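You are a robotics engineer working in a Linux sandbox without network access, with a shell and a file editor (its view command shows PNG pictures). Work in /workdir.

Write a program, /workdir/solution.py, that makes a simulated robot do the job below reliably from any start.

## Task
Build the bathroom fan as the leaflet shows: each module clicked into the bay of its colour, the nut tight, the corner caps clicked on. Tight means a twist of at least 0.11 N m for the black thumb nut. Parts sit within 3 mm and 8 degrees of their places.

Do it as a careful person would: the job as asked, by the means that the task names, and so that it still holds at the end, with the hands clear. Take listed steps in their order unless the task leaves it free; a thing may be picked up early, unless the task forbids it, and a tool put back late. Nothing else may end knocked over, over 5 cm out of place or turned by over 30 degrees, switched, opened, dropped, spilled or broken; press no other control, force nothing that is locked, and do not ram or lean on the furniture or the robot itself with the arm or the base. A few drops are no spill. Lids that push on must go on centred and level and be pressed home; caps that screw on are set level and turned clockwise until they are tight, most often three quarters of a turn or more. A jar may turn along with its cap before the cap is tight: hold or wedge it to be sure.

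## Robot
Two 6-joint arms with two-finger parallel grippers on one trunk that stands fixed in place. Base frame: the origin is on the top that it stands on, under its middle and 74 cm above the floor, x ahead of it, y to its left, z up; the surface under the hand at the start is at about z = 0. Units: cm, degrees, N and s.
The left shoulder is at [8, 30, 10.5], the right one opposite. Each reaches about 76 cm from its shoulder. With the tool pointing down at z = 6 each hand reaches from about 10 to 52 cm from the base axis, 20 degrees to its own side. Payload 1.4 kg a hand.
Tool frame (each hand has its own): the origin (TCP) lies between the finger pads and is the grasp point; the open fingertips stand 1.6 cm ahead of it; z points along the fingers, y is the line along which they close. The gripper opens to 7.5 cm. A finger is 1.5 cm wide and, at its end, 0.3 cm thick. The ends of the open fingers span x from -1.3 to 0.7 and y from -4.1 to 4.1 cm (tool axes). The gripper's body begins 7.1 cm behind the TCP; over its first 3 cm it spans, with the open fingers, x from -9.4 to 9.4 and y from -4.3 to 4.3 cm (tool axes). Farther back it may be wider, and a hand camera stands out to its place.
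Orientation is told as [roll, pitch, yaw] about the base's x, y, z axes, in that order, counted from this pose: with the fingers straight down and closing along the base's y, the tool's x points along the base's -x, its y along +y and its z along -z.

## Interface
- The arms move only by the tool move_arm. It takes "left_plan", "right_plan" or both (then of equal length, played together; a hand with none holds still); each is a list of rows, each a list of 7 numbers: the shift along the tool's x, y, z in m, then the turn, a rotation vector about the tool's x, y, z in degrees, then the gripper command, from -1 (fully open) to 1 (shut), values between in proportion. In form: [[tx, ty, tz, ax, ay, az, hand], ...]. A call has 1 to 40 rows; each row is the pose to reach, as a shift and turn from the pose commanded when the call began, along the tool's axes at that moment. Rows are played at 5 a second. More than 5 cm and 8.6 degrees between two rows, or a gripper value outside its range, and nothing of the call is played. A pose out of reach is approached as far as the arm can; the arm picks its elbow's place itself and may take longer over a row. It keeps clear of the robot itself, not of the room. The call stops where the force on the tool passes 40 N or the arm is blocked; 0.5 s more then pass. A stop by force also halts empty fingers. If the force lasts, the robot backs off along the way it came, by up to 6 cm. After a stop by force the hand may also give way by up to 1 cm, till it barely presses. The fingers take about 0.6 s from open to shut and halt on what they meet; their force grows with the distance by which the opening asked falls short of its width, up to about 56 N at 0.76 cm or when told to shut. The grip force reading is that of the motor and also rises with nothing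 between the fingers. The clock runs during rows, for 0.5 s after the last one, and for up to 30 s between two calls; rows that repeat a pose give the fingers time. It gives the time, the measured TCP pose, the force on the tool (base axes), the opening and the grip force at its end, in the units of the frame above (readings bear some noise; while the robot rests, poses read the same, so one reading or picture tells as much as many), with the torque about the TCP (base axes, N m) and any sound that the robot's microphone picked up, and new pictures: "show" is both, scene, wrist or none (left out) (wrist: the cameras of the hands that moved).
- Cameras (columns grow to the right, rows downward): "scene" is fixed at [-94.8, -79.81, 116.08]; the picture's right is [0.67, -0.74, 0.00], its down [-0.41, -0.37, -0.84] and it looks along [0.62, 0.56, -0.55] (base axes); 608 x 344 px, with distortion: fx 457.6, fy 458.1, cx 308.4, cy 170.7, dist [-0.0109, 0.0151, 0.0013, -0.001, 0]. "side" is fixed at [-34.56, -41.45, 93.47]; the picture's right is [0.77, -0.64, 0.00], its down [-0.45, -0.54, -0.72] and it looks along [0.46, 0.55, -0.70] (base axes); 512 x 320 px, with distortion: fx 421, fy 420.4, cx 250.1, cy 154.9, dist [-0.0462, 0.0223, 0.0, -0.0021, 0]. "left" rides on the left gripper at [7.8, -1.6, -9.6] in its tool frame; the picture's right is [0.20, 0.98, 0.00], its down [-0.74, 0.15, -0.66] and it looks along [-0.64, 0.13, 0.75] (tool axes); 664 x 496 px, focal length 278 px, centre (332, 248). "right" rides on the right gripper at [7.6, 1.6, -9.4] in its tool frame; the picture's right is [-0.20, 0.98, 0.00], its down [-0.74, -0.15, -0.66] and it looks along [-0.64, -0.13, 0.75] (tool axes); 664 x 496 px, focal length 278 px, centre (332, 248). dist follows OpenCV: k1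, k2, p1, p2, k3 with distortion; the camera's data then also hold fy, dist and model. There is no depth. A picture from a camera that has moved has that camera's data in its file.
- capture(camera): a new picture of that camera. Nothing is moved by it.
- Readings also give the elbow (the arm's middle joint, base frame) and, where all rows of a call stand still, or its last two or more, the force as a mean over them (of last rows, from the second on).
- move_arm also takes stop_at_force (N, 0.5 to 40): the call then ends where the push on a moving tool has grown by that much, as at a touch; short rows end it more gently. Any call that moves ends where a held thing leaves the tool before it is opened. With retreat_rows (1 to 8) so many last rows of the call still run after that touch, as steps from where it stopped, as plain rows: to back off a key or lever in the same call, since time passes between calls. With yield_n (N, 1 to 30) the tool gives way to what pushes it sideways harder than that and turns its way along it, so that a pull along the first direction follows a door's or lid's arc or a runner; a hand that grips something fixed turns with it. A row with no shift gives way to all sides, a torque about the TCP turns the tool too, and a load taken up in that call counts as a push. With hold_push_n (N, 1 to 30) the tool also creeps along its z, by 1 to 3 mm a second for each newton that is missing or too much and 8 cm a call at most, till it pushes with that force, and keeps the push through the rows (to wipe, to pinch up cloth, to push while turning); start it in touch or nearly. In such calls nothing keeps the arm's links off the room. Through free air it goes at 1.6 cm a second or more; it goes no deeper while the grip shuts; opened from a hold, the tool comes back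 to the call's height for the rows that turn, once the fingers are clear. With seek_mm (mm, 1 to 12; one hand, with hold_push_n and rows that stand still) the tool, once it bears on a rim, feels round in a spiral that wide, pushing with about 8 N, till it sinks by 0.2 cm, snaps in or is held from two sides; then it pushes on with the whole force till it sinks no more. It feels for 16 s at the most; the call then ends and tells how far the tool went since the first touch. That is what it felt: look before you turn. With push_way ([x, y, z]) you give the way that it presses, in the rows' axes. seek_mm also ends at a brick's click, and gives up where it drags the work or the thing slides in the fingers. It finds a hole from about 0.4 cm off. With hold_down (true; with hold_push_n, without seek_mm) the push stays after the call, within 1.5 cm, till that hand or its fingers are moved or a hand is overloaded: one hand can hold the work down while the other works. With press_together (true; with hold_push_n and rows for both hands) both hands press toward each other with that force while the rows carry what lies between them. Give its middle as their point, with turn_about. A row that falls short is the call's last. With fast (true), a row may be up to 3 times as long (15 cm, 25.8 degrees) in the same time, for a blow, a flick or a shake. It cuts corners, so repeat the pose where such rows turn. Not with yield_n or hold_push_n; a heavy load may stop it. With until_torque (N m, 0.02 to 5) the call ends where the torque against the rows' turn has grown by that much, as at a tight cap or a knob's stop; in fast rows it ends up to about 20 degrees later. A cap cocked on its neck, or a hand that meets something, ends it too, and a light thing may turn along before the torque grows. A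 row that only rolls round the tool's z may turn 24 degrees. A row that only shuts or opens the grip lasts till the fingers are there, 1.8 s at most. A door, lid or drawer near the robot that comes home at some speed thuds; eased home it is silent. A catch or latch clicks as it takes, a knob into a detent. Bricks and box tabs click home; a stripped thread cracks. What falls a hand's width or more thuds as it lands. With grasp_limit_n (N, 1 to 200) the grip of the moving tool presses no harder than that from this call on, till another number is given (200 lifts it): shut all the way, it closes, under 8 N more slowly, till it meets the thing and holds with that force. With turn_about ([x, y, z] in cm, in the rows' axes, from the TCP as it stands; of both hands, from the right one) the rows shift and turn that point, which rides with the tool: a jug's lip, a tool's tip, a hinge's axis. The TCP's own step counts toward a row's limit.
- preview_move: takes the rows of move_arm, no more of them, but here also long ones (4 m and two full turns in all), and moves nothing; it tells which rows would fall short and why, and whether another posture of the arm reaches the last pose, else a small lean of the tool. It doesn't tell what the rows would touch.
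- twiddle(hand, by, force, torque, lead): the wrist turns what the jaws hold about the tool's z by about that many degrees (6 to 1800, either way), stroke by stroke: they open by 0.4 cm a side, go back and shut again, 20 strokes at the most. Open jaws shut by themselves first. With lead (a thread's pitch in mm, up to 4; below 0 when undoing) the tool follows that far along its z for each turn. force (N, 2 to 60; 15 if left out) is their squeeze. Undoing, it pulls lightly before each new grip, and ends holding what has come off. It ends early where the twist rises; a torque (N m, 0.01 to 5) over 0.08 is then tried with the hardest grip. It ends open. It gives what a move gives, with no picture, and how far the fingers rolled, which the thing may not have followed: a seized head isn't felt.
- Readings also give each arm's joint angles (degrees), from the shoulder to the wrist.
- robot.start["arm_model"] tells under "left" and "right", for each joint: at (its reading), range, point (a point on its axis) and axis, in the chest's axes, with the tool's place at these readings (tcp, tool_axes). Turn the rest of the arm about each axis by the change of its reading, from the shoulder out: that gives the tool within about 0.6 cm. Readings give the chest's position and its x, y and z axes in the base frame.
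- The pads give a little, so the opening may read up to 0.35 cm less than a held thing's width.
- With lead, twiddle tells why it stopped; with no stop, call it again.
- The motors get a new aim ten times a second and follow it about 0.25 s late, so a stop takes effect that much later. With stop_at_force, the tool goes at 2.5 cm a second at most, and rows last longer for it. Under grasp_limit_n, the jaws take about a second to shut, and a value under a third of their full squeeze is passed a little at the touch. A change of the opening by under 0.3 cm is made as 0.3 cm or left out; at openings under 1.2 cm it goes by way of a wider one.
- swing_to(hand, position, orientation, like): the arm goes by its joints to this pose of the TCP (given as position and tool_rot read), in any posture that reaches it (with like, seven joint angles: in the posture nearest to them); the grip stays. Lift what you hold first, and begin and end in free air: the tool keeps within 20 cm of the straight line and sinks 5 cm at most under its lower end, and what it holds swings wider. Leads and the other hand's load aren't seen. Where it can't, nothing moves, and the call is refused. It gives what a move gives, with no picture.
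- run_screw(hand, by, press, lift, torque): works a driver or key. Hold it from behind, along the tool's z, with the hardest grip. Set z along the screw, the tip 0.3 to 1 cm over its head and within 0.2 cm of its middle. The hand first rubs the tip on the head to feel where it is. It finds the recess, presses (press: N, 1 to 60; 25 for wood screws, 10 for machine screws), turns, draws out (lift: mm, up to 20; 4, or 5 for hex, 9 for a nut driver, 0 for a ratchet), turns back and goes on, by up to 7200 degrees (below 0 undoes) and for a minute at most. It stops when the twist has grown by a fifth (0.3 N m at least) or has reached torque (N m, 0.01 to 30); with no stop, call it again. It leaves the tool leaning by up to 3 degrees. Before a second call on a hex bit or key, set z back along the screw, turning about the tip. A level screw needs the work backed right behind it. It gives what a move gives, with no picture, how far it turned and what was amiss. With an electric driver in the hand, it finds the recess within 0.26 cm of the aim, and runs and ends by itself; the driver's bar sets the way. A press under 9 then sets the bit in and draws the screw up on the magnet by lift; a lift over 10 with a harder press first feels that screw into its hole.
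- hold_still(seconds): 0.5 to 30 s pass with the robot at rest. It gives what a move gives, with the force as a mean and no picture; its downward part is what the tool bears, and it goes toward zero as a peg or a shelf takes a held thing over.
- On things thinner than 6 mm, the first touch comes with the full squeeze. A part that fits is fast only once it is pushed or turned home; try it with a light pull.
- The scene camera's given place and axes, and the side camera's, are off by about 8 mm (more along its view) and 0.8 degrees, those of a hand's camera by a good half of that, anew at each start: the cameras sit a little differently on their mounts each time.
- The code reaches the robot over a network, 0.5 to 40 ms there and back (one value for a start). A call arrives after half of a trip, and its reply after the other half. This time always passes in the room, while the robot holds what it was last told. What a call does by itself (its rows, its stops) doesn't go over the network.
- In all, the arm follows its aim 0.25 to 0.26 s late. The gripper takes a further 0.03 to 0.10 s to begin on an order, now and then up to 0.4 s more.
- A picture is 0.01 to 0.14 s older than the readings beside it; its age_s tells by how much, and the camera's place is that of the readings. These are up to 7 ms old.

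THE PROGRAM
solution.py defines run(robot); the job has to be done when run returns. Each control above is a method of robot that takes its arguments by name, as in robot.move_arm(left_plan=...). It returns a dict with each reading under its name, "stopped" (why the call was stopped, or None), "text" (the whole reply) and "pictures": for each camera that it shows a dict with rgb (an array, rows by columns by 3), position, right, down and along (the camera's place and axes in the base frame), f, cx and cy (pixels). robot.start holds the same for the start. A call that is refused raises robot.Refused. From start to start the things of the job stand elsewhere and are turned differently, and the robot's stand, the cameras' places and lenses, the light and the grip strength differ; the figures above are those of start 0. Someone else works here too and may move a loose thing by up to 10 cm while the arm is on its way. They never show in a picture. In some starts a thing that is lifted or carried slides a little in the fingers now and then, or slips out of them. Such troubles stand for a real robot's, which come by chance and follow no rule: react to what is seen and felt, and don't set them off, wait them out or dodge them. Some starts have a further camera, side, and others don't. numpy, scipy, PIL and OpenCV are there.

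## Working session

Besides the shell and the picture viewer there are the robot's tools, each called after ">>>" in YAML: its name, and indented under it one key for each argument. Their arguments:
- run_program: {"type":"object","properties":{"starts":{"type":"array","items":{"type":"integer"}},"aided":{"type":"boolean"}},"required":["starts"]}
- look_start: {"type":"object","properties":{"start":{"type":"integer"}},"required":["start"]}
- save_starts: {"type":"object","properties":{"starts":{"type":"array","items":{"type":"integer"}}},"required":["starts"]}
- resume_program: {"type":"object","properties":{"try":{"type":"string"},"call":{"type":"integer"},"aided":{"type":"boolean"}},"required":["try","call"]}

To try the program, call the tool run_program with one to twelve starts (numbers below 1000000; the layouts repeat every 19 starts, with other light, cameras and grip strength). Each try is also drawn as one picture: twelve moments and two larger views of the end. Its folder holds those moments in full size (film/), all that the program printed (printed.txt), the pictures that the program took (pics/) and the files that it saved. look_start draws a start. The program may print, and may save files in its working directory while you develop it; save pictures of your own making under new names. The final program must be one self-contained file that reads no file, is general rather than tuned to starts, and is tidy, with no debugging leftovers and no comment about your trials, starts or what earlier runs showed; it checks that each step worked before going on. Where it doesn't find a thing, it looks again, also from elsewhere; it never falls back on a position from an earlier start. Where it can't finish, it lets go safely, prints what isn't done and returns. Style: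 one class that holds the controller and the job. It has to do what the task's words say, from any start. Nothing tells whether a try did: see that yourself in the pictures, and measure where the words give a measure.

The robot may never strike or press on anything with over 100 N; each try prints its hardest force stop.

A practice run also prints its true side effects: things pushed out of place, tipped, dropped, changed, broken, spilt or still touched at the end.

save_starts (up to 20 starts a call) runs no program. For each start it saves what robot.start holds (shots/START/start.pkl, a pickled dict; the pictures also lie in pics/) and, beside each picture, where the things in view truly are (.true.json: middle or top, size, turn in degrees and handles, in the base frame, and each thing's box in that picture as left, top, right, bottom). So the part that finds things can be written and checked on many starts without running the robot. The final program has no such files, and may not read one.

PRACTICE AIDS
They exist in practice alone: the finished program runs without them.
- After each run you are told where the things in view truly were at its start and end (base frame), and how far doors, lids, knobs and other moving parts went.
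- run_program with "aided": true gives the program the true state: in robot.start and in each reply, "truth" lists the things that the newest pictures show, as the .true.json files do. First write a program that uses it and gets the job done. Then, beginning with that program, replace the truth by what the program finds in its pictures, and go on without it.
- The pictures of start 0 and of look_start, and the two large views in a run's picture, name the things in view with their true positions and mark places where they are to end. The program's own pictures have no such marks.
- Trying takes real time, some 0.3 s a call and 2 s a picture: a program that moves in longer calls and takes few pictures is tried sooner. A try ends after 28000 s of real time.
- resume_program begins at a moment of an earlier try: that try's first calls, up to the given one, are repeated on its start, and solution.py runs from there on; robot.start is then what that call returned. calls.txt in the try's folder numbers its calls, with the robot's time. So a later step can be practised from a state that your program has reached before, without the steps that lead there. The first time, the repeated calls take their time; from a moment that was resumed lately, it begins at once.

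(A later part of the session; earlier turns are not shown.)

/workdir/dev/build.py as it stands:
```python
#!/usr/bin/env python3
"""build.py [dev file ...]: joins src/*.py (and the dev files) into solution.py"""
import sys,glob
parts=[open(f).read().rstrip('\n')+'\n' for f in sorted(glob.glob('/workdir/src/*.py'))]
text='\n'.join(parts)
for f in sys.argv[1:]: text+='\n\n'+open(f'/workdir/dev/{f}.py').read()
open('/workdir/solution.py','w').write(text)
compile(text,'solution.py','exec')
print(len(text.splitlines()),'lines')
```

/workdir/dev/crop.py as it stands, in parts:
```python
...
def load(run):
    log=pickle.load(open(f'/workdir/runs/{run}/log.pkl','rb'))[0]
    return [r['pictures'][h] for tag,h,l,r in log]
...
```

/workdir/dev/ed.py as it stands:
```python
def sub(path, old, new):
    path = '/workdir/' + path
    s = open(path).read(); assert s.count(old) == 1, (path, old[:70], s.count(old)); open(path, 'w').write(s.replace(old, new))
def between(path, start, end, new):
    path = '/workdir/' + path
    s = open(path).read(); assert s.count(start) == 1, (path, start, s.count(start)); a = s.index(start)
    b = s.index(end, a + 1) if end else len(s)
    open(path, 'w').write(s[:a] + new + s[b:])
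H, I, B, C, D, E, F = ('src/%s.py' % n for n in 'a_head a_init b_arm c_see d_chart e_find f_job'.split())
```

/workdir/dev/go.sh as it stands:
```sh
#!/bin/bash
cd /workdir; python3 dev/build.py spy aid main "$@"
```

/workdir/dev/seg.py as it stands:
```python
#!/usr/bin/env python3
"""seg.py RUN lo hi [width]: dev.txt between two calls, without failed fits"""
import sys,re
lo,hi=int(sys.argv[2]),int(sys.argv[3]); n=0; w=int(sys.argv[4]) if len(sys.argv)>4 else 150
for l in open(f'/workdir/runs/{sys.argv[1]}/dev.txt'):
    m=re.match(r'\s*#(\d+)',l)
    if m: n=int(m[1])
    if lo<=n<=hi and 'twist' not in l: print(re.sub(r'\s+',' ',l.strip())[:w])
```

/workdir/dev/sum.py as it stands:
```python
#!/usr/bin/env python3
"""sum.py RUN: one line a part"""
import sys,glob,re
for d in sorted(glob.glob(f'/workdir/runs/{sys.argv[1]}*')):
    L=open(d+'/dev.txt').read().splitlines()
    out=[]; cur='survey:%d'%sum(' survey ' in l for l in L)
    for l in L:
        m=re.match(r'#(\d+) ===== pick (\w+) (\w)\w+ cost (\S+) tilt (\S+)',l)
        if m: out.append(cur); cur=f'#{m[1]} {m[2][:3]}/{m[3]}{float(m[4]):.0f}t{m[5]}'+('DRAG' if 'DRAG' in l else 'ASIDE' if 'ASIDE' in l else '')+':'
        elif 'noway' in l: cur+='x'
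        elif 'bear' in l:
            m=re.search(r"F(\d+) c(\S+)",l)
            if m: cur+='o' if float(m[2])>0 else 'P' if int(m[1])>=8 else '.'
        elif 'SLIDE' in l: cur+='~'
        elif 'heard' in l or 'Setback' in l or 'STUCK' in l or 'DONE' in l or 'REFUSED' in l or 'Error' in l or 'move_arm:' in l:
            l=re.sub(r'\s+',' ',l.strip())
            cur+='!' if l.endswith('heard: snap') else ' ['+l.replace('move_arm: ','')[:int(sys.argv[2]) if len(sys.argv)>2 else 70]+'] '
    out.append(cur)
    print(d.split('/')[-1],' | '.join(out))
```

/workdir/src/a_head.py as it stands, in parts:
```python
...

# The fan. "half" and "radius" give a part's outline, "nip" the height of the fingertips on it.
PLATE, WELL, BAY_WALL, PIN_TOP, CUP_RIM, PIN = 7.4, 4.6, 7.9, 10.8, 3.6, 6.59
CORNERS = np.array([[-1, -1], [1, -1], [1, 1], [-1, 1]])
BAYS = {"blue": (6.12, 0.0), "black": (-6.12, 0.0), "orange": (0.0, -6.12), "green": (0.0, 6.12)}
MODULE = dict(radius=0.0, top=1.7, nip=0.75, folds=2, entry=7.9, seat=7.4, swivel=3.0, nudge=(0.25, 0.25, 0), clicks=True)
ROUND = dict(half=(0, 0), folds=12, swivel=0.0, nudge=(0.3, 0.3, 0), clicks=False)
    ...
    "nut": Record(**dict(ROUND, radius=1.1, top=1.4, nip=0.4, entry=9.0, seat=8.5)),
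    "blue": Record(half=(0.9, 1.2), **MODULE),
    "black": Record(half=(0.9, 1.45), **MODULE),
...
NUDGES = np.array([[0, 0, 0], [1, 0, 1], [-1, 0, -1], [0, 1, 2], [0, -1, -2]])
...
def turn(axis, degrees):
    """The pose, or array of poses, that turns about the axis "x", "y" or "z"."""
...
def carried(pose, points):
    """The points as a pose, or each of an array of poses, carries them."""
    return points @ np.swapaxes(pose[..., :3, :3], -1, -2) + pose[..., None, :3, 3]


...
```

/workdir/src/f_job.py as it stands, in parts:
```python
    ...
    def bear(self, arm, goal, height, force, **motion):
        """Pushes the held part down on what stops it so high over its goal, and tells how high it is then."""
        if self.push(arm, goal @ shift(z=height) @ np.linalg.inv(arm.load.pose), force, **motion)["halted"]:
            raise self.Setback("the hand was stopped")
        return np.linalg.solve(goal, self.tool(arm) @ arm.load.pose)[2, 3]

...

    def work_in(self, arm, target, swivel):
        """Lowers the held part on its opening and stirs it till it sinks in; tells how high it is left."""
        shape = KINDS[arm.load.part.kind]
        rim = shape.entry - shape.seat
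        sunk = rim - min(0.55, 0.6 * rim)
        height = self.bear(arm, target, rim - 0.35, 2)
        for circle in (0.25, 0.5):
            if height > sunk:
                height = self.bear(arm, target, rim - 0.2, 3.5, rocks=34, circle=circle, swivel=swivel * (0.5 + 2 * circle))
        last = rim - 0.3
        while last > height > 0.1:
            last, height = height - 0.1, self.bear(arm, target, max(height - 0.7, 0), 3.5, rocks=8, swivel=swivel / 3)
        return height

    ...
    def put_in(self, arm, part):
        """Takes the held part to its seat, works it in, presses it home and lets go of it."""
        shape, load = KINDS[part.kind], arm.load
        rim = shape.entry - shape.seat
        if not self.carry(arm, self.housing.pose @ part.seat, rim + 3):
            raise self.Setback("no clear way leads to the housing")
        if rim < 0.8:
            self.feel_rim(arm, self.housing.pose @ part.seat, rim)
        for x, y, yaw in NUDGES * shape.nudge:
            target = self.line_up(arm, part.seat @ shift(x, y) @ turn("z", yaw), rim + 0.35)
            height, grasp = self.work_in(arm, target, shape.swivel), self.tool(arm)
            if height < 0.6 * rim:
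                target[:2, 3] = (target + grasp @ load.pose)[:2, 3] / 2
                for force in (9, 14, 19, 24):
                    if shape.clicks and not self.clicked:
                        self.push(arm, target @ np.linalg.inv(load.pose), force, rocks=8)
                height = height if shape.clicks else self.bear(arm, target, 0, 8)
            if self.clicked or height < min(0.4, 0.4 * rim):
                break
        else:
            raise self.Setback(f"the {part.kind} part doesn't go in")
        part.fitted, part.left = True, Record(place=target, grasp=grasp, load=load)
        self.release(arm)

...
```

>>> run_program:
  starts: [106,101,107,108,113,104]
  aided: true

```text
start 106: the program ran to its end; ended at 1243 s after 631 calls; force stops 0; side effects: none; picture: runs/037_start106/film.png
truly, at the start (base frame, cm): fan motor middle [44.3, 19.3, 3.6], turned 59.0 degrees; grey impeller middle [51.2, 16.6, 1.2], turned -158.0 degrees; fan grille middle [58.8, -4.8, 1.9], turned -170.0 degrees; green timer module middle [37.4, 16.4, 0.9], turned -43.0 degrees; black capacitor middle [30.8, -10.1, 0.9], turned 7.0 degrees; blue damp sensor middle [1.9, 9.3, 0.9], turned 100.0 degrees; grey corner cap middle [41.4, -11.0, 0.7], turned 165.0 degrees; fan housing middle [35.0, 3.5, 5.9], turned -180.0 degrees
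truly, at the end (base frame, cm): fan motor middle [34.9, 3.5, 5.4], turned -2.0 degrees; grey impeller middle [35.0, 3.5, 6.7], turned -147.0 degrees; fan grille middle [34.9, 3.5, 9.5], turned -180.0 degrees; green timer module middle [34.9, -2.7, 8.3], turned -1.0 degrees; black capacitor middle [41.1, 3.4, 8.3], turned 0.0 degrees; blue damp sensor middle [28.8, 3.4, 8.3], turned 0.0 degrees; grey corner cap middle [41.5, -3.2, 10.5], turned -141.0 degrees; fan housing middle [34.9, 3.4, 5.9], turned 180.0 degrees
DONE t=1243

start 101: the program ran to its end; ended at 1246 s after 625 calls; force stops 0; side effects: none; picture: runs/037_start101/film.png
truly, at the start (base frame, cm): fan motor middle [47.3, 57.0, 3.6], turned 3.0 degrees; grey impeller middle [13.0, 69.6, 1.2], turned 15.0 degrees; fan grille middle [31.4, 45.9, 1.9], turned -108.0 degrees; green timer module middle [27.2, 4.3, 0.9], turned 170.0 degrees; orange terminal block middle [40.2, -2.4, 0.9], turned -52.0 degrees; black capacitor middle [18.6, 2.9, 0.9], turned 69.0 degrees; blue damp sensor middle [28.9, -10.1, 0.9], turned -138.0 degrees; black thumb nut middle [23.0, 8.9, 0.7], turned -37.0 degrees; grey corner cap middle [33.5, 4.6, 0.7], turned 16.0 degrees; grey corner cap middle [40.1, 12.6, 0.7], turned -71.0 degrees; grey corner cap middle [33.3, -3.7, 0.7], turned -104.0 degrees; grey corner cap middle [13.8, 7.8, 0.7], turned -6.0 degrees; fan carton middle [52.0, -27.0, 8.5], turned -99.0 degrees; fan housing middle [26.5, 25.0, 5.9], turned -90.0 degrees; leaflet middle [57.2, 15.4, 13.3], turned -90.0 degrees
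truly, at the end (base frame, cm): fan motor middle [26.5, 25.0, 5.4], turned -93.0 degrees; grey impeller middle [26.6, 25.1, 6.7], turned -109.0 degrees; fan grille middle [26.5, 24.9, 9.5], turned 180.0 degrees; green timer module middle [32.7, 25.0, 8.3], turned 89.0 degrees; black capacitor middle [26.5, 31.1, 8.3], turned 89.0 degrees; grey corner cap middle [33.1, 18.4, 10.5], turned 16.0 degrees; grey corner cap middle [33.1, 31.6, 10.5], turned 80.0 degrees; grey corner cap middle [19.9, 18.4, 10.5], turned 24.0 degrees; fan carton middle [52.0, -27.0, 8.5], turned -99.0 degrees; fan housing middle [26.5, 25.0, 5.9], turned -90.0 degrees
DONE t=1246

start 107: the program ran to its end; ended at 1106 s after 592 calls; force stops 0; side effects: none; picture: runs/037_start107/film.png
truly, at the start (base frame, cm): fan motor middle [2.7, 43.3, 3.6], turned 60.0 degrees; grey impeller middle [21.3, 65.5, 1.2], turned -146.0 degrees; fan grille middle [33.5, 47.1, 1.9], turned -91.0 degrees; green timer module middle [27.9, 3.3, 0.9], turned -4.0 degrees; orange terminal block middle [29.6, -2.6, 0.9], turned -132.0 degrees; black capacitor middle [40.7, 28.9, 0.9], turned 172.0 degrees; blue damp sensor middle [28.9, 7.8, 0.9], turned -152.0 degrees; black thumb nut middle [40.3, 22.5, 0.7], turned 67.0 degrees; grey corner cap middle [36.6, 11.5, 0.7], turned 163.0 degrees; grey corner cap middle [39.3, 4.9, 0.7], turned -27.0 degrees; grey corner cap middle [21.1, -3.3, 0.7], turned 113.0 degrees; grey corner cap middle [35.7, -2.0, 0.7], turned 62.0 degrees; fan carton middle [52.1, -26.8, 8.5], turned -99.0 degrees; fan housing middle [26.5, 25.0, 5.9], turned -90.0 degrees; leaflet middle [57.4, 26.8, 13.3], turned -85.0 degrees
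truly, at the end (base frame, cm): fan motor middle [26.5, 24.9, 5.4], turned -92.0 degrees; grey impeller middle [26.5, 24.9, 6.7], turned 118.0 degrees; fan grille middle [26.6, 24.9, 9.5], turned -180.0 degrees; green timer module middle [32.7, 25.0, 8.3], turned -90.0 degrees; black capacitor middle [26.5, 31.1, 8.3], turned -89.0 degrees; grey corner cap middle [33.1, 31.6, 10.5], turned -167.0 degrees; grey corner cap middle [33.1, 18.4, 10.5], turned 5.0 degrees; grey corner cap middle [19.9, 18.3, 10.5], turned 63.0 degrees; fan carton middle [52.1, -26.8, 8.5], turned -99.0 degrees; fan housing middle [26.5, 25.0, 5.9], turned -90.0 degrees
DONE t=1106

start 108: the program ran to its end; ended at 1308 s after 650 calls; force stops 0; side effects: none; picture: runs/037_start108/film.png
truly, at the start (base frame, cm): fan motor middle [17.6, 46.6, 3.6], turned 41.0 degrees; grey impeller middle [30.9, 64.9, 1.2], turned 89.0 degrees; fan grille middle [34.6, 47.9, 1.9], turned 81.0 degrees; green timer module middle [17.4, -9.5, 0.9], turned 92.0 degrees; orange terminal block middle [23.4, 10.9, 0.9], turned 4.0 degrees; black capacitor middle [40.2, 23.4, 0.9], turned 162.0 degrees; blue damp sensor middle [35.9, 7.5, 0.9], turned -141.0 degrees; black thumb nut middle [7.3, 13.7, 0.7], turned -77.0 degrees; grey corner cap middle [28.9, 10.9, 0.7], turned 83.0 degrees; grey corner cap middle [39.0, -16.4, 0.7], turned 92.0 degrees; grey corner cap middle [11.7, -2.9, 0.7], turned 74.0 degrees; grey corner cap middle [21.6, 5.9, 0.7], turned 178.0 degrees; fan carton middle [52.1, -26.9, 8.5], turned -99.0 degrees; fan housing middle [26.5, 25.0, 5.9], turned -90.0 degrees; leaflet middle [61.8, 12.9, 13.3], turned -90.0 degrees
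truly, at the end (base frame, cm): grey impeller middle [26.5, 25.1, 6.7], turned -56.0 degrees; fan grille middle [26.5, 24.9, 9.5], turned 0.0 degrees; green timer module middle [32.7, 24.9, 8.3], turned 90.0 degrees; black capacitor middle [26.5, 31.1, 8.3], turned 90.0 degrees; grey corner cap middle [19.9, 18.3, 10.5], turned 83.0 degrees; grey corner cap middle [33.1, 31.5, 10.5], turned 151.0 degrees; grey corner cap middle [33.1, 18.3, 10.5], turned 135.0 degrees; fan carton middle [52.1, -26.9, 8.5], turned -99.0 degrees; fan housing middle [26.5, 24.9, 5.9], turned -90.0 degrees
DONE t=1308

start 113: the program ran to its end; ended at 1170 s after 617 calls; force stops 0; side effects: none; picture: runs/037_start113/film.png
truly, at the start (base frame, cm): fan motor middle [42.4, 32.3, 3.6], turned -78.0 degrees; grey impeller middle [13.3, 55.6, 1.2], turned -105.0 degrees; fan grille middle [40.4, 51.6, 1.9], turned -47.0 degrees; green timer module middle [33.2, -4.6, 0.9], turned -33.0 degrees; orange terminal block middle [28.1, 0.7, 0.9], turned -152.0 degrees; black capacitor middle [11.5, -1.0, 0.9], turned -51.0 degrees; blue damp sensor middle [16.7, -6.1, 0.9], turned 45.0 degrees; black thumb nut middle [41.7, 23.4, 0.7], turned -131.0 degrees; grey corner cap middle [36.8, 13.4, 0.7], turned -169.0 degrees; grey corner cap middle [30.5, 9.6, 0.7], turned 116.0 degrees; grey corner cap middle [26.4, 5.1, 0.7], turned 39.0 degrees; grey corner cap middle [38.6, -10.8, 0.7], turned 176.0 degrees; fan carton middle [52.0, -27.0, 8.5], turned -99.0 degrees; fan housing middle [26.5, 25.0, 5.9], turned -90.0 degrees; leaflet middle [57.9, 15.4, 13.3], turned -94.0 degrees
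truly, at the end (base frame, cm): fan motor middle [26.5, 25.1, 5.4], turned 89.0 degrees; grey impeller middle [26.6, 25.0, 6.7], turned 133.0 degrees; fan grille middle [26.6, 25.0, 9.5], turned -90.0 degrees; green timer module middle [32.7, 25.0, 8.3], turned -91.0 degrees; orange terminal block middle [20.4, 25.0, 8.3], turned -90.0 degrees; black capacitor middle [26.5, 31.2, 8.3], turned -90.0 degrees; blue damp sensor middle [26.5, 18.9, 8.3], turned 90.0 degrees; black thumb nut middle [26.5, 25.1, 8.6], turned -92.0 degrees; grey corner cap middle [33.1, 31.6, 10.5], turned -47.0 degrees; grey corner cap middle [19.9, 18.4, 10.5], turned 117.0 degrees; grey corner cap middle [33.1, 18.4, 10.5], turned -146.0 degrees; fan carton middle [52.0, -27.0, 8.5], turned -99.0 degrees; fan housing middle [26.5, 25.0, 5.9], turned -90.0 degrees
DONE t=1170

start 104: the program ran to its end; ended at 1260 s after 646 calls; force stops 0; side effects: none; picture: runs/037_start104/film.png
truly, at the start (base frame, cm): fan motor middle [53.2, -36.2, 3.6], turned 152.0 degrees; grey impeller middle [55.3, -62.8, 1.2], turned 67.0 degrees; fan grille middle [33.2, -52.5, 1.9], turned -43.0 degrees; green timer module middle [20.8, -13.2, 0.9], turned 178.0 degrees; orange terminal block middle [39.0, -17.7, 0.9], turned 36.0 degrees; black capacitor middle [33.0, -16.5, 0.9], turned -42.0 degrees; blue damp sensor middle [12.4, -20.8, 0.9], turned 22.0 degrees; black thumb nut middle [12.4, -34.4, 0.7], turned -91.0 degrees; grey corner cap middle [26.3, -14.8, 0.7], turned -145.0 degrees; grey corner cap middle [14.8, -15.0, 0.7], turned 142.0 degrees; grey corner cap middle [24.4, -9.1, 0.7], turned -22.0 degrees; grey corner cap middle [29.5, -6.7, 0.7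], turned 128.0 degrees; leaflet middle [1.3, -53.2, 13.3], turned 134.0 degrees; fan housing middle [27.2, -29.3, 5.9], turned 135.0 degrees
truly, at the end (base frame, cm): fan motor middle [27.3, -29.4, 5.4], turned 133.0 degrees; grey impeller middle [27.4, -29.4, 6.7], turned 139.0 degrees; fan grille middle [27.3, -29.3, 9.5], turned -45.0 degrees; orange terminal block middle [31.6, -25.0, 8.3], turned -45.0 degrees; black capacitor middle [31.6, -33.7, 8.3], turned -45.0 degrees; blue damp sensor middle [22.9, -25.0, 8.3], turned -45.0 degrees; black thumb nut middle [27.3, -29.4, 8.6], turned 160.0 degrees; grey corner cap middle [27.2, -38.7, 10.5], turned 80.0 degrees; grey corner cap middle [27.2, -20.0, 10.5], turned 96.0 degrees; grey corner cap middle [36.6, -29.4, 10.5], turned -68.0 degrees; grey corner cap middle [17.9, -29.3, 10.5], turned 52.0 degrees; leaflet middle [1.3, -53.2, 13.3], turned 134.0 degrees; fan housing middle [27.2, -29.3, 5.9], turned 135.0 degrees
DONE t=1260
```

```bash
cd /workdir; python3 dev/sum.py 037 50
```

```text
037_start101 survey:13 | #40 mot/l3t10:~..P | #59 imp/l3t0:....P | #83 nut/l0t0:..oo.oo.oP | #421 blu/l1t5:..oo.PP!P | #446 bla/l0t0:..o.P!P | #471 ora/l3t5:..P!P | #493 gre/l1t0:..o.PP!P | #518 gri/l0t0:.o.P | #540 cap/l3t0:.o..!P | #563 cap/l3t0:.o.!P | #582 cap/l3t0:.o.!P | #601 cap/l4t5:.o..!P [DONE t=1246] 
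037_start104 survey:24 | #64 mot/r2t10:..P | #83 imp/r6t30:....P | #105 nut/r2t22DRAG: | #123 nut/r8t25:..P | #451 blu/r2t0:..PP!P | #473 bla/r3t15:..oPP!P | #496 ora/r1t0:...PP!P | #520 gre/r2t0:...P!P | #543 gri/r0t0:.o.P | #562 cap/r3t0:.o.!P | #582 cap/r3t0:.o.!P | #601 cap/r4t5:.o!.. | #623 cap/r3t5:...!P [DONE t=1260] 
037_start106 survey:20 [#1 swing_to: heard: thud]  | #41 mot/l5t10:..P | #61 imp/l3t5:...P | #81 nut/l1t5:..P | #407 blu/l6t5:...PP!P | #447 bla/r5t25: [Setback: the black part has moved]  | #451 bla/r4t20:..ooP!P | #476 ora/r7t30:..ooPP!P | #500 gre/l5t25:..!o | #526 gri/l7t40: [Setback: a pose is out of reach]  | #531 gri/r5t30:..Px | #553 cap/r7t30:..!P [#571 right hand out of reach, approached as far as]  | #573 cap/r6t15:!. | #591 cap/r4t5:..!P | #610 cap/r5t15:..!P [DONE t=1243] 
037_start107 survey:9 | #28 mot/l5t10:.o.P | #50 imp/l0t0:....P | #71 nut/l3t0:..P | #397 blu/l0t0:..o.PP!P | #422 bla/l3t0:...P!P | #445 ora/l1t0:...P!P | #467 gre/l1t0:..PP!P | #490 gri/l0t0:.o.P | #511 cap/l4t0:..!P | #532 cap/l3t0:..!P | #550 cap/l3t0:.o.!P | #570 cap/l4t5:...!P [DONE t=1106] 
037_start108 survey:17 | #48 mot/l2t10:..P | #68 imp/l2t0: [Setback: the impeller part isn't where it was]  | #74 imp/l1t0:....P | #97 nut/l0t0:..oo.oo.oo.P | #442 blu/l0t0:..oo.P!P | #468 bla/l1t0:..o.P!P | #491 ora/l1t0:...P!P | #513 gre/l1t0:..o.PP!P | #539 gri/l0t0:.oo.P | #562 cap/l4t5:.!.. | #583 cap/l3t0:.o.!P | #604 cap/l3t5:.o.!P | #625 cap/l7t30: [Setback: the cap part has moved]  | #628 cap/l7t30:..!P [DONE t=1308] 
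037_start113 survey:12 | #40 mot/l6t10:..P | #60 imp/l2t0:....P | #81 nut/l3t0:..P | #408 blu/l1t0:...PP!P | #430 bla/l2t0:..o.P!P | #453 ora/l1t0:..o.P!P | #477 gre/l1t0:..o.PPPP! | #504 gri/l0t0:.o.P | #525 cap/l3t0:.o..!P | #546 cap/l3t5:..!P | #564 cap/l4t5: [Setback: a pose is out of reach]  | #573 cap/l5t15:..!P | #593 cap/l4t0:...!P [DONE t=1170] 
```

```bash
cd /workdir; python3 dev/seg.py 037_start101 90 112 170 | grep -v twist | head -50; python3 dev/seg.py 037_start108 104 134 170 | grep "bear\|rim" | head -30; python3 dev/seg.py 037_start106 526 533 170;  python3 dev/seg.py 037_start113 564 574 170
```

```text
#91 nut q0.94 n34 off -0.00 -0.06 -0.01 -0.1 -0.3 0.0
#91 nut q0.73 n27 off 0.15 -0.13 -0.24 0.2 0.4 -0.0
#93 nut q0.84 n31 off 0.00 -0.00 -0.01 -0.0 -0.0 -0.0
#93 nut q0.81 n29 off 0.11 -0.00 -0.16 -0.0 0.1 0.0
#95 bear nut h0.15 F2 c0.0 -> Fz 6 at [ 0.13 -0.1 0.44] ('true h 0.5', -11.0, 0)
#96 rim correction [ 0.01 -0. -0.01]
#97 nut q0.78 n32 off -0.02 0.00 -0.02 -0.0 -0.1 -0.0
#97 nut q0.68 n25 off 0.12 0.00 -0.22 0.0 0.3 -0.0
#97 housing q0.88 n187 off -0.25 0.04 -0.09 -0.0 0.2 -0.1
#98 nut q0.68 n28 off -0.01 0.00 -0.01 -0.0 -0.1 -0.0
#98 nut q0.69 n25 off 0.15 -0.01 -0.20 0.1 0.7 -0.1
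#98 housing q0.87 n194 off -0.21 0.04 -0.09 -0.1 0.1 -0.0
#99 bear nut h0.15 F2 c0.0 -> Fz 5 at [ 0.03 -0.08 0.52] ('true h 0.5', -9.0, 1)
#100 bear nut h0.30 F3 c0.2 -> Fz 6 at [ 0.04 -0.04 0.53] ('true h 0.5', -9.0, 0)
#101 bear nut h0.30 F3 c0.5 -> Fz 8 at [ 0.01 -0.01 0.52] ('true h 0.5', -9.0, 0)
#102 nut q0.76 n31 off 0.01 -0.00 0.00 -0.0 -0.1 0.0
#102 nut q0.72 n26 off 0.16 -0.01 -0.20 -0.1 0.9 -0.0
#102 housing q0.87 n176 off -0.23 0.12 -0.08 -0.0 0.1 0.2
#103 nut q0.76 n28 off -0.01 0.01 -0.01 -0.0 -0.1 -0.0
#103 nut q0.78 n29 off 0.14 0.01 -0.18 -0.1 0.9 0.0
#103 housing q0.87 n180 off -0.25 0.06 -0.10 -0.1 0.0 0.0
#104 bear nut h0.15 F2 c0.0 -> Fz 7 at [ 0.11 -0.06 0.5 ] ('true h 0.5', -9.0, 0)
#105 bear nut h0.30 F3 c0.2 -> Fz 5 at [ 0.09 -0.03 0.46] ('true h 0.5', -9.0, 0)
#106 bear nut h0.30 F3 c0.5 -> Fz 5 at [ 0.09 -0.02 0.47] ('true h 0.5', -8.0, 0)
#107 nut q0.84 n31 off 0.01 0.00 0.00 -0.0 -0.1 -0.0
#107 nut q0.76 n28 off 0.13 0.00 -0.17 0.1 -0.1 -0.0
#107 housing q0.89 n201 off -0.26 0.05 -0.10 0.1 0.1 -0.1
#108 nut q0.73 n27 off 0.00 -0.00 -0.00 -0.0 -0.0 0.0
#108 nut q0.81 n30 off 0.14 -0.00 -0.18 -0.1 1.0 -0.1
#108 housing q0.87 n197 off -0.25 0.11 -0.09 0.0 0.1 0.1
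#109 bear nut h0.15 F2 c0.0 -> Fz 6 at [ 0.05 -0.17 0.49] ('true h 0.5', -8.0, 0)
#110 bear nut h0.30 F3 c0.2 -> Fz 1 at [0.14 0.01 0.05] ('true h 0.0', -8.0, 0)
#111 bear nut h0.00 F8 c0.0 -> Fz 6 at [ 0.09 0.02 -0.03] ('true h 0.0', -9.0, 0)
#109 bear nut h0.15 F2 c0.0 -> Fz 6 at [-0.01 -0.09 0.43] ('true h 0.5', -5.0, 0)
#110 rim correction [ 0.01 -0. -0.02]
#113 bear nut h0.15 F2 c0.0 -> Fz 6 at [ 0.01 -0.14 0.5 ] ('true h 0.5', -6.0, 0)
#114 bear nut h0.30 F3 c0.2 -> Fz 7 at [-0. -0.12 0.5 ] ('true h 0.5', -5.0, 0)
#115 bear nut h0.30 F3 c0.5 -> Fz 5 at [ 0.03 -0.1 0.5 ] ('true h 0.5', -5.0, 0)
#118 bear nut h0.15 F2 c0.0 -> Fz 7 at [-0.05 -0.17 0.52] ('true h 0.5', -6.0, 1)
#119 bear nut h0.30 F3 c0.2 -> Fz 6 at [-0.03 -0.15 0.52] ('true h 0.5', -6.0, 0)
#120 bear nut h0.30 F3 c0.5 -> Fz 7 at [-0.03 -0.13 0.53] ('true h 0.5', -6.0, 0)
#125 bear nut h0.15 F2 c0.0 -> Fz 6 at [ 0.02 -0.12 0.5 ] ('true h 0.5', -6.0, 1)
#126 bear nut h0.30 F3 c0.2 -> Fz 4 at [ 0.04 -0.11 0.5 ] ('true h 0.5', -6.0, 0)
#127 bear nut h0.30 F3 c0.5 -> Fz 6 at [ 0.05 -0.09 0.5 ] ('true h 0.5', -6.0, 1)
#132 bear nut h0.15 F2 c0.0 -> Fz 2 at [-0.02 -0.16 0.05] ('true h 0.0', -6.0, 1)
#133 bear nut h0.00 F8 c0.0 -> Fz 9 at [-0.02 -0.14 -0. ] ('true h 0.0', -6.0, 0)
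#529 grille q0.85 n148 off 0.46 -0.48 0.63 -0.5 -1.1 0.4
#526 ===== pick grille left cost 7.0 tilt 40 w 5.5 t=1015 [58.89 -4.51] -> [35.06 3.66 7.6 ]
Setback: a pose is out of reach
#531 ===== pick grille right cost 5.4 tilt 30 w 5.5 t=1022 [59.19 -4.93] -> [35.05 3.67 7.6 ]
#568 cap q0.88 n51 off 0.46 -1.28 0.03 0.1 -0.0 -0.0
#564 ===== pick cap left cost 4.0 tilt 5 w 3.2 t=1062 [38.58 -9.84] -> [33.35 18.21 9.8 ]
#571 cap q0.90 n52 off 0.44 -0.19 0.04 -0.1 0.0 0.0
#572 cap q0.84 n49 off 0.21 -0.43 0.08 -0.1 0.0 0.0
Setback: a pose is out of reach
#573 ===== pick cap left cost 4.8 tilt 15 w 3.2 t=1078 [ 39.68 -11.74] -> [33.35 18.21 9.8 ]
```

```bash
cd /workdir/dev; python3 - <<'EOF'
from ed import *
between(H,"MODULE = dict(","    \"blue\": Record(half","""ROUND = dict(half=(0, 0), folds=12, stir=0.5, swivel=0.0, nudge=(0.3, 0.3, 0), clicks=False)
MODULE = dict(radius=0.0, top=1.7, nip=0.75, entry=7.9, seat=7.4,
              folds=2, stir=0.5, swivel=3.0, nudge=(0.25, 0.25, 0), clicks=True)
KINDS = {
    "motor": Record(**dict(ROUND, radius=2.06, top=3.6, nip=2.5, entry=3.5, seat=1.8, folds=2, swivel=5.0, nudge=(0, 0, 12))),
    "impeller": Record(**dict(ROUND, radius=1.61, top=2.4, nip=1.5, entry=9.0, seat=5.5)),
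    "nut": Record(**dict(ROUND, radius=1.1, top=1.4, nip=0.4, entry=9.0, seat=8.5, stir=0.8)),
""")
sub(H,'''# The fan. "half" and "radius" give a part's outline, "nip" the height of the fingertips on it.
''','''# The fan. "half" and "radius" give a part's outline, "nip" the height of the fingertips on it, "entry" and "seat" the
# heights of its underside as it meets its opening and when home, "folds" the number of ways round that it fits, and
# "stir" and "swivel" how widely it is worked in.
''')
between(F,"    def work_in(self, arm, target, swivel):","        last = rim - 0.3",'''    def work_in(self, arm, target):
        """Lowers the held part on its opening and stirs it till it sinks in; tells how high it is left."""
        shape = KINDS[arm.load.part.kind]
        rim = shape.entry - shape.seat
        height = self.bear(arm, target, rim - 0.35, 2)
        for share in (0.5, 1.0):
            if height > rim - min(0.55, 0.6 * rim):
                height = self.bear(arm, target, rim - 0.2, 3.5, rocks=34, circle=share * shape.stir, swivel=(0.5 + share) * shape.swivel)
''')
sub(F,"rocks=8, swivel=swivel / 3)","rocks=8, swivel=shape.swivel / 3)")
sub(F,"self.work_in(arm, target, shape.swivel)","self.work_in(arm, target)")
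sub(F,"for x, y, yaw in NUDGES * shape.nudge:",'for x, y, yaw in carried(turn("z", 45 * (len(part.tried) - 1)), NUDGES) * shape.nudge:')
EOF
cd ..; sed -n '/^# The fan/,/^NUT_HOME/p' src/a_head.py; dev/go.sh job
```

```text
# The fan. "half" and "radius" give a part's outline, "nip" the height of the fingertips on it, "entry" and "seat" the
# heights of its underside as it meets its opening and when home, "folds" the number of ways round that it fits, and
# "stir" and "swivel" how widely it is worked in.
PLATE, WELL, BAY_WALL, PIN_TOP, CUP_RIM, PIN = 7.4, 4.6, 7.9, 10.8, 3.6, 6.59
CORNERS = np.array([[-1, -1], [1, -1], [1, 1], [-1, 1]])
BAYS = {"blue": (6.12, 0.0), "black": (-6.12, 0.0), "orange": (0.0, -6.12), "green": (0.0, 6.12)}
ROUND = dict(half=(0, 0), folds=12, stir=0.5, swivel=0.0, nudge=(0.3, 0.3, 0), clicks=False)
MODULE = dict(radius=0.0, top=1.7, nip=0.75, entry=7.9, seat=7.4,
              folds=2, stir=0.5, swivel=3.0, nudge=(0.25, 0.25, 0), clicks=True)
KINDS = {
    "motor": Record(**dict(ROUND, radius=2.06, top=3.6, nip=2.5, entry=3.5, seat=1.8, folds=2, swivel=5.0, nudge=(0, 0, 12))),
    "impeller": Record(**dict(ROUND, radius=1.61, top=2.4, nip=1.5, entry=9.0, seat=5.5)),
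    "nut": Record(**dict(ROUND, radius=1.1, top=1.4, nip=0.4, entry=9.0, seat=8.5, stir=0.8)),
    "blue": Record(half=(0.9, 1.2), **MODULE),
    "black": Record(half=(0.9, 1.45), **MODULE),
    "orange": Record(half=(1.6, 0.9), **MODULE),
    "green": Record(half=(2.1, 0.9), **MODULE),
    "grille": Record(**dict(ROUND, radius=1.95, top=3.8, nip=2.65, entry=9.0, seat=7.6, folds=4, swivel=1.5)),
    "cap": Record(**dict(ROUND, radius=0.8, top=1.4, nip=0.4, entry=10.8, seat=9.8, clicks=True)),
}
# Where a part is tried, one after the other, in units of its "nudge" along x and y and about z.
NUDGES = np.array([[0, 0, 0], [1, 0, 1], [-1, 0, -1], [0, 1, 2], [0, -1, -2]])
NUT_HOME, NUT_PITCH, NUT_TORQUE = 7.9, 0.1, 0.18
2036 lines
```

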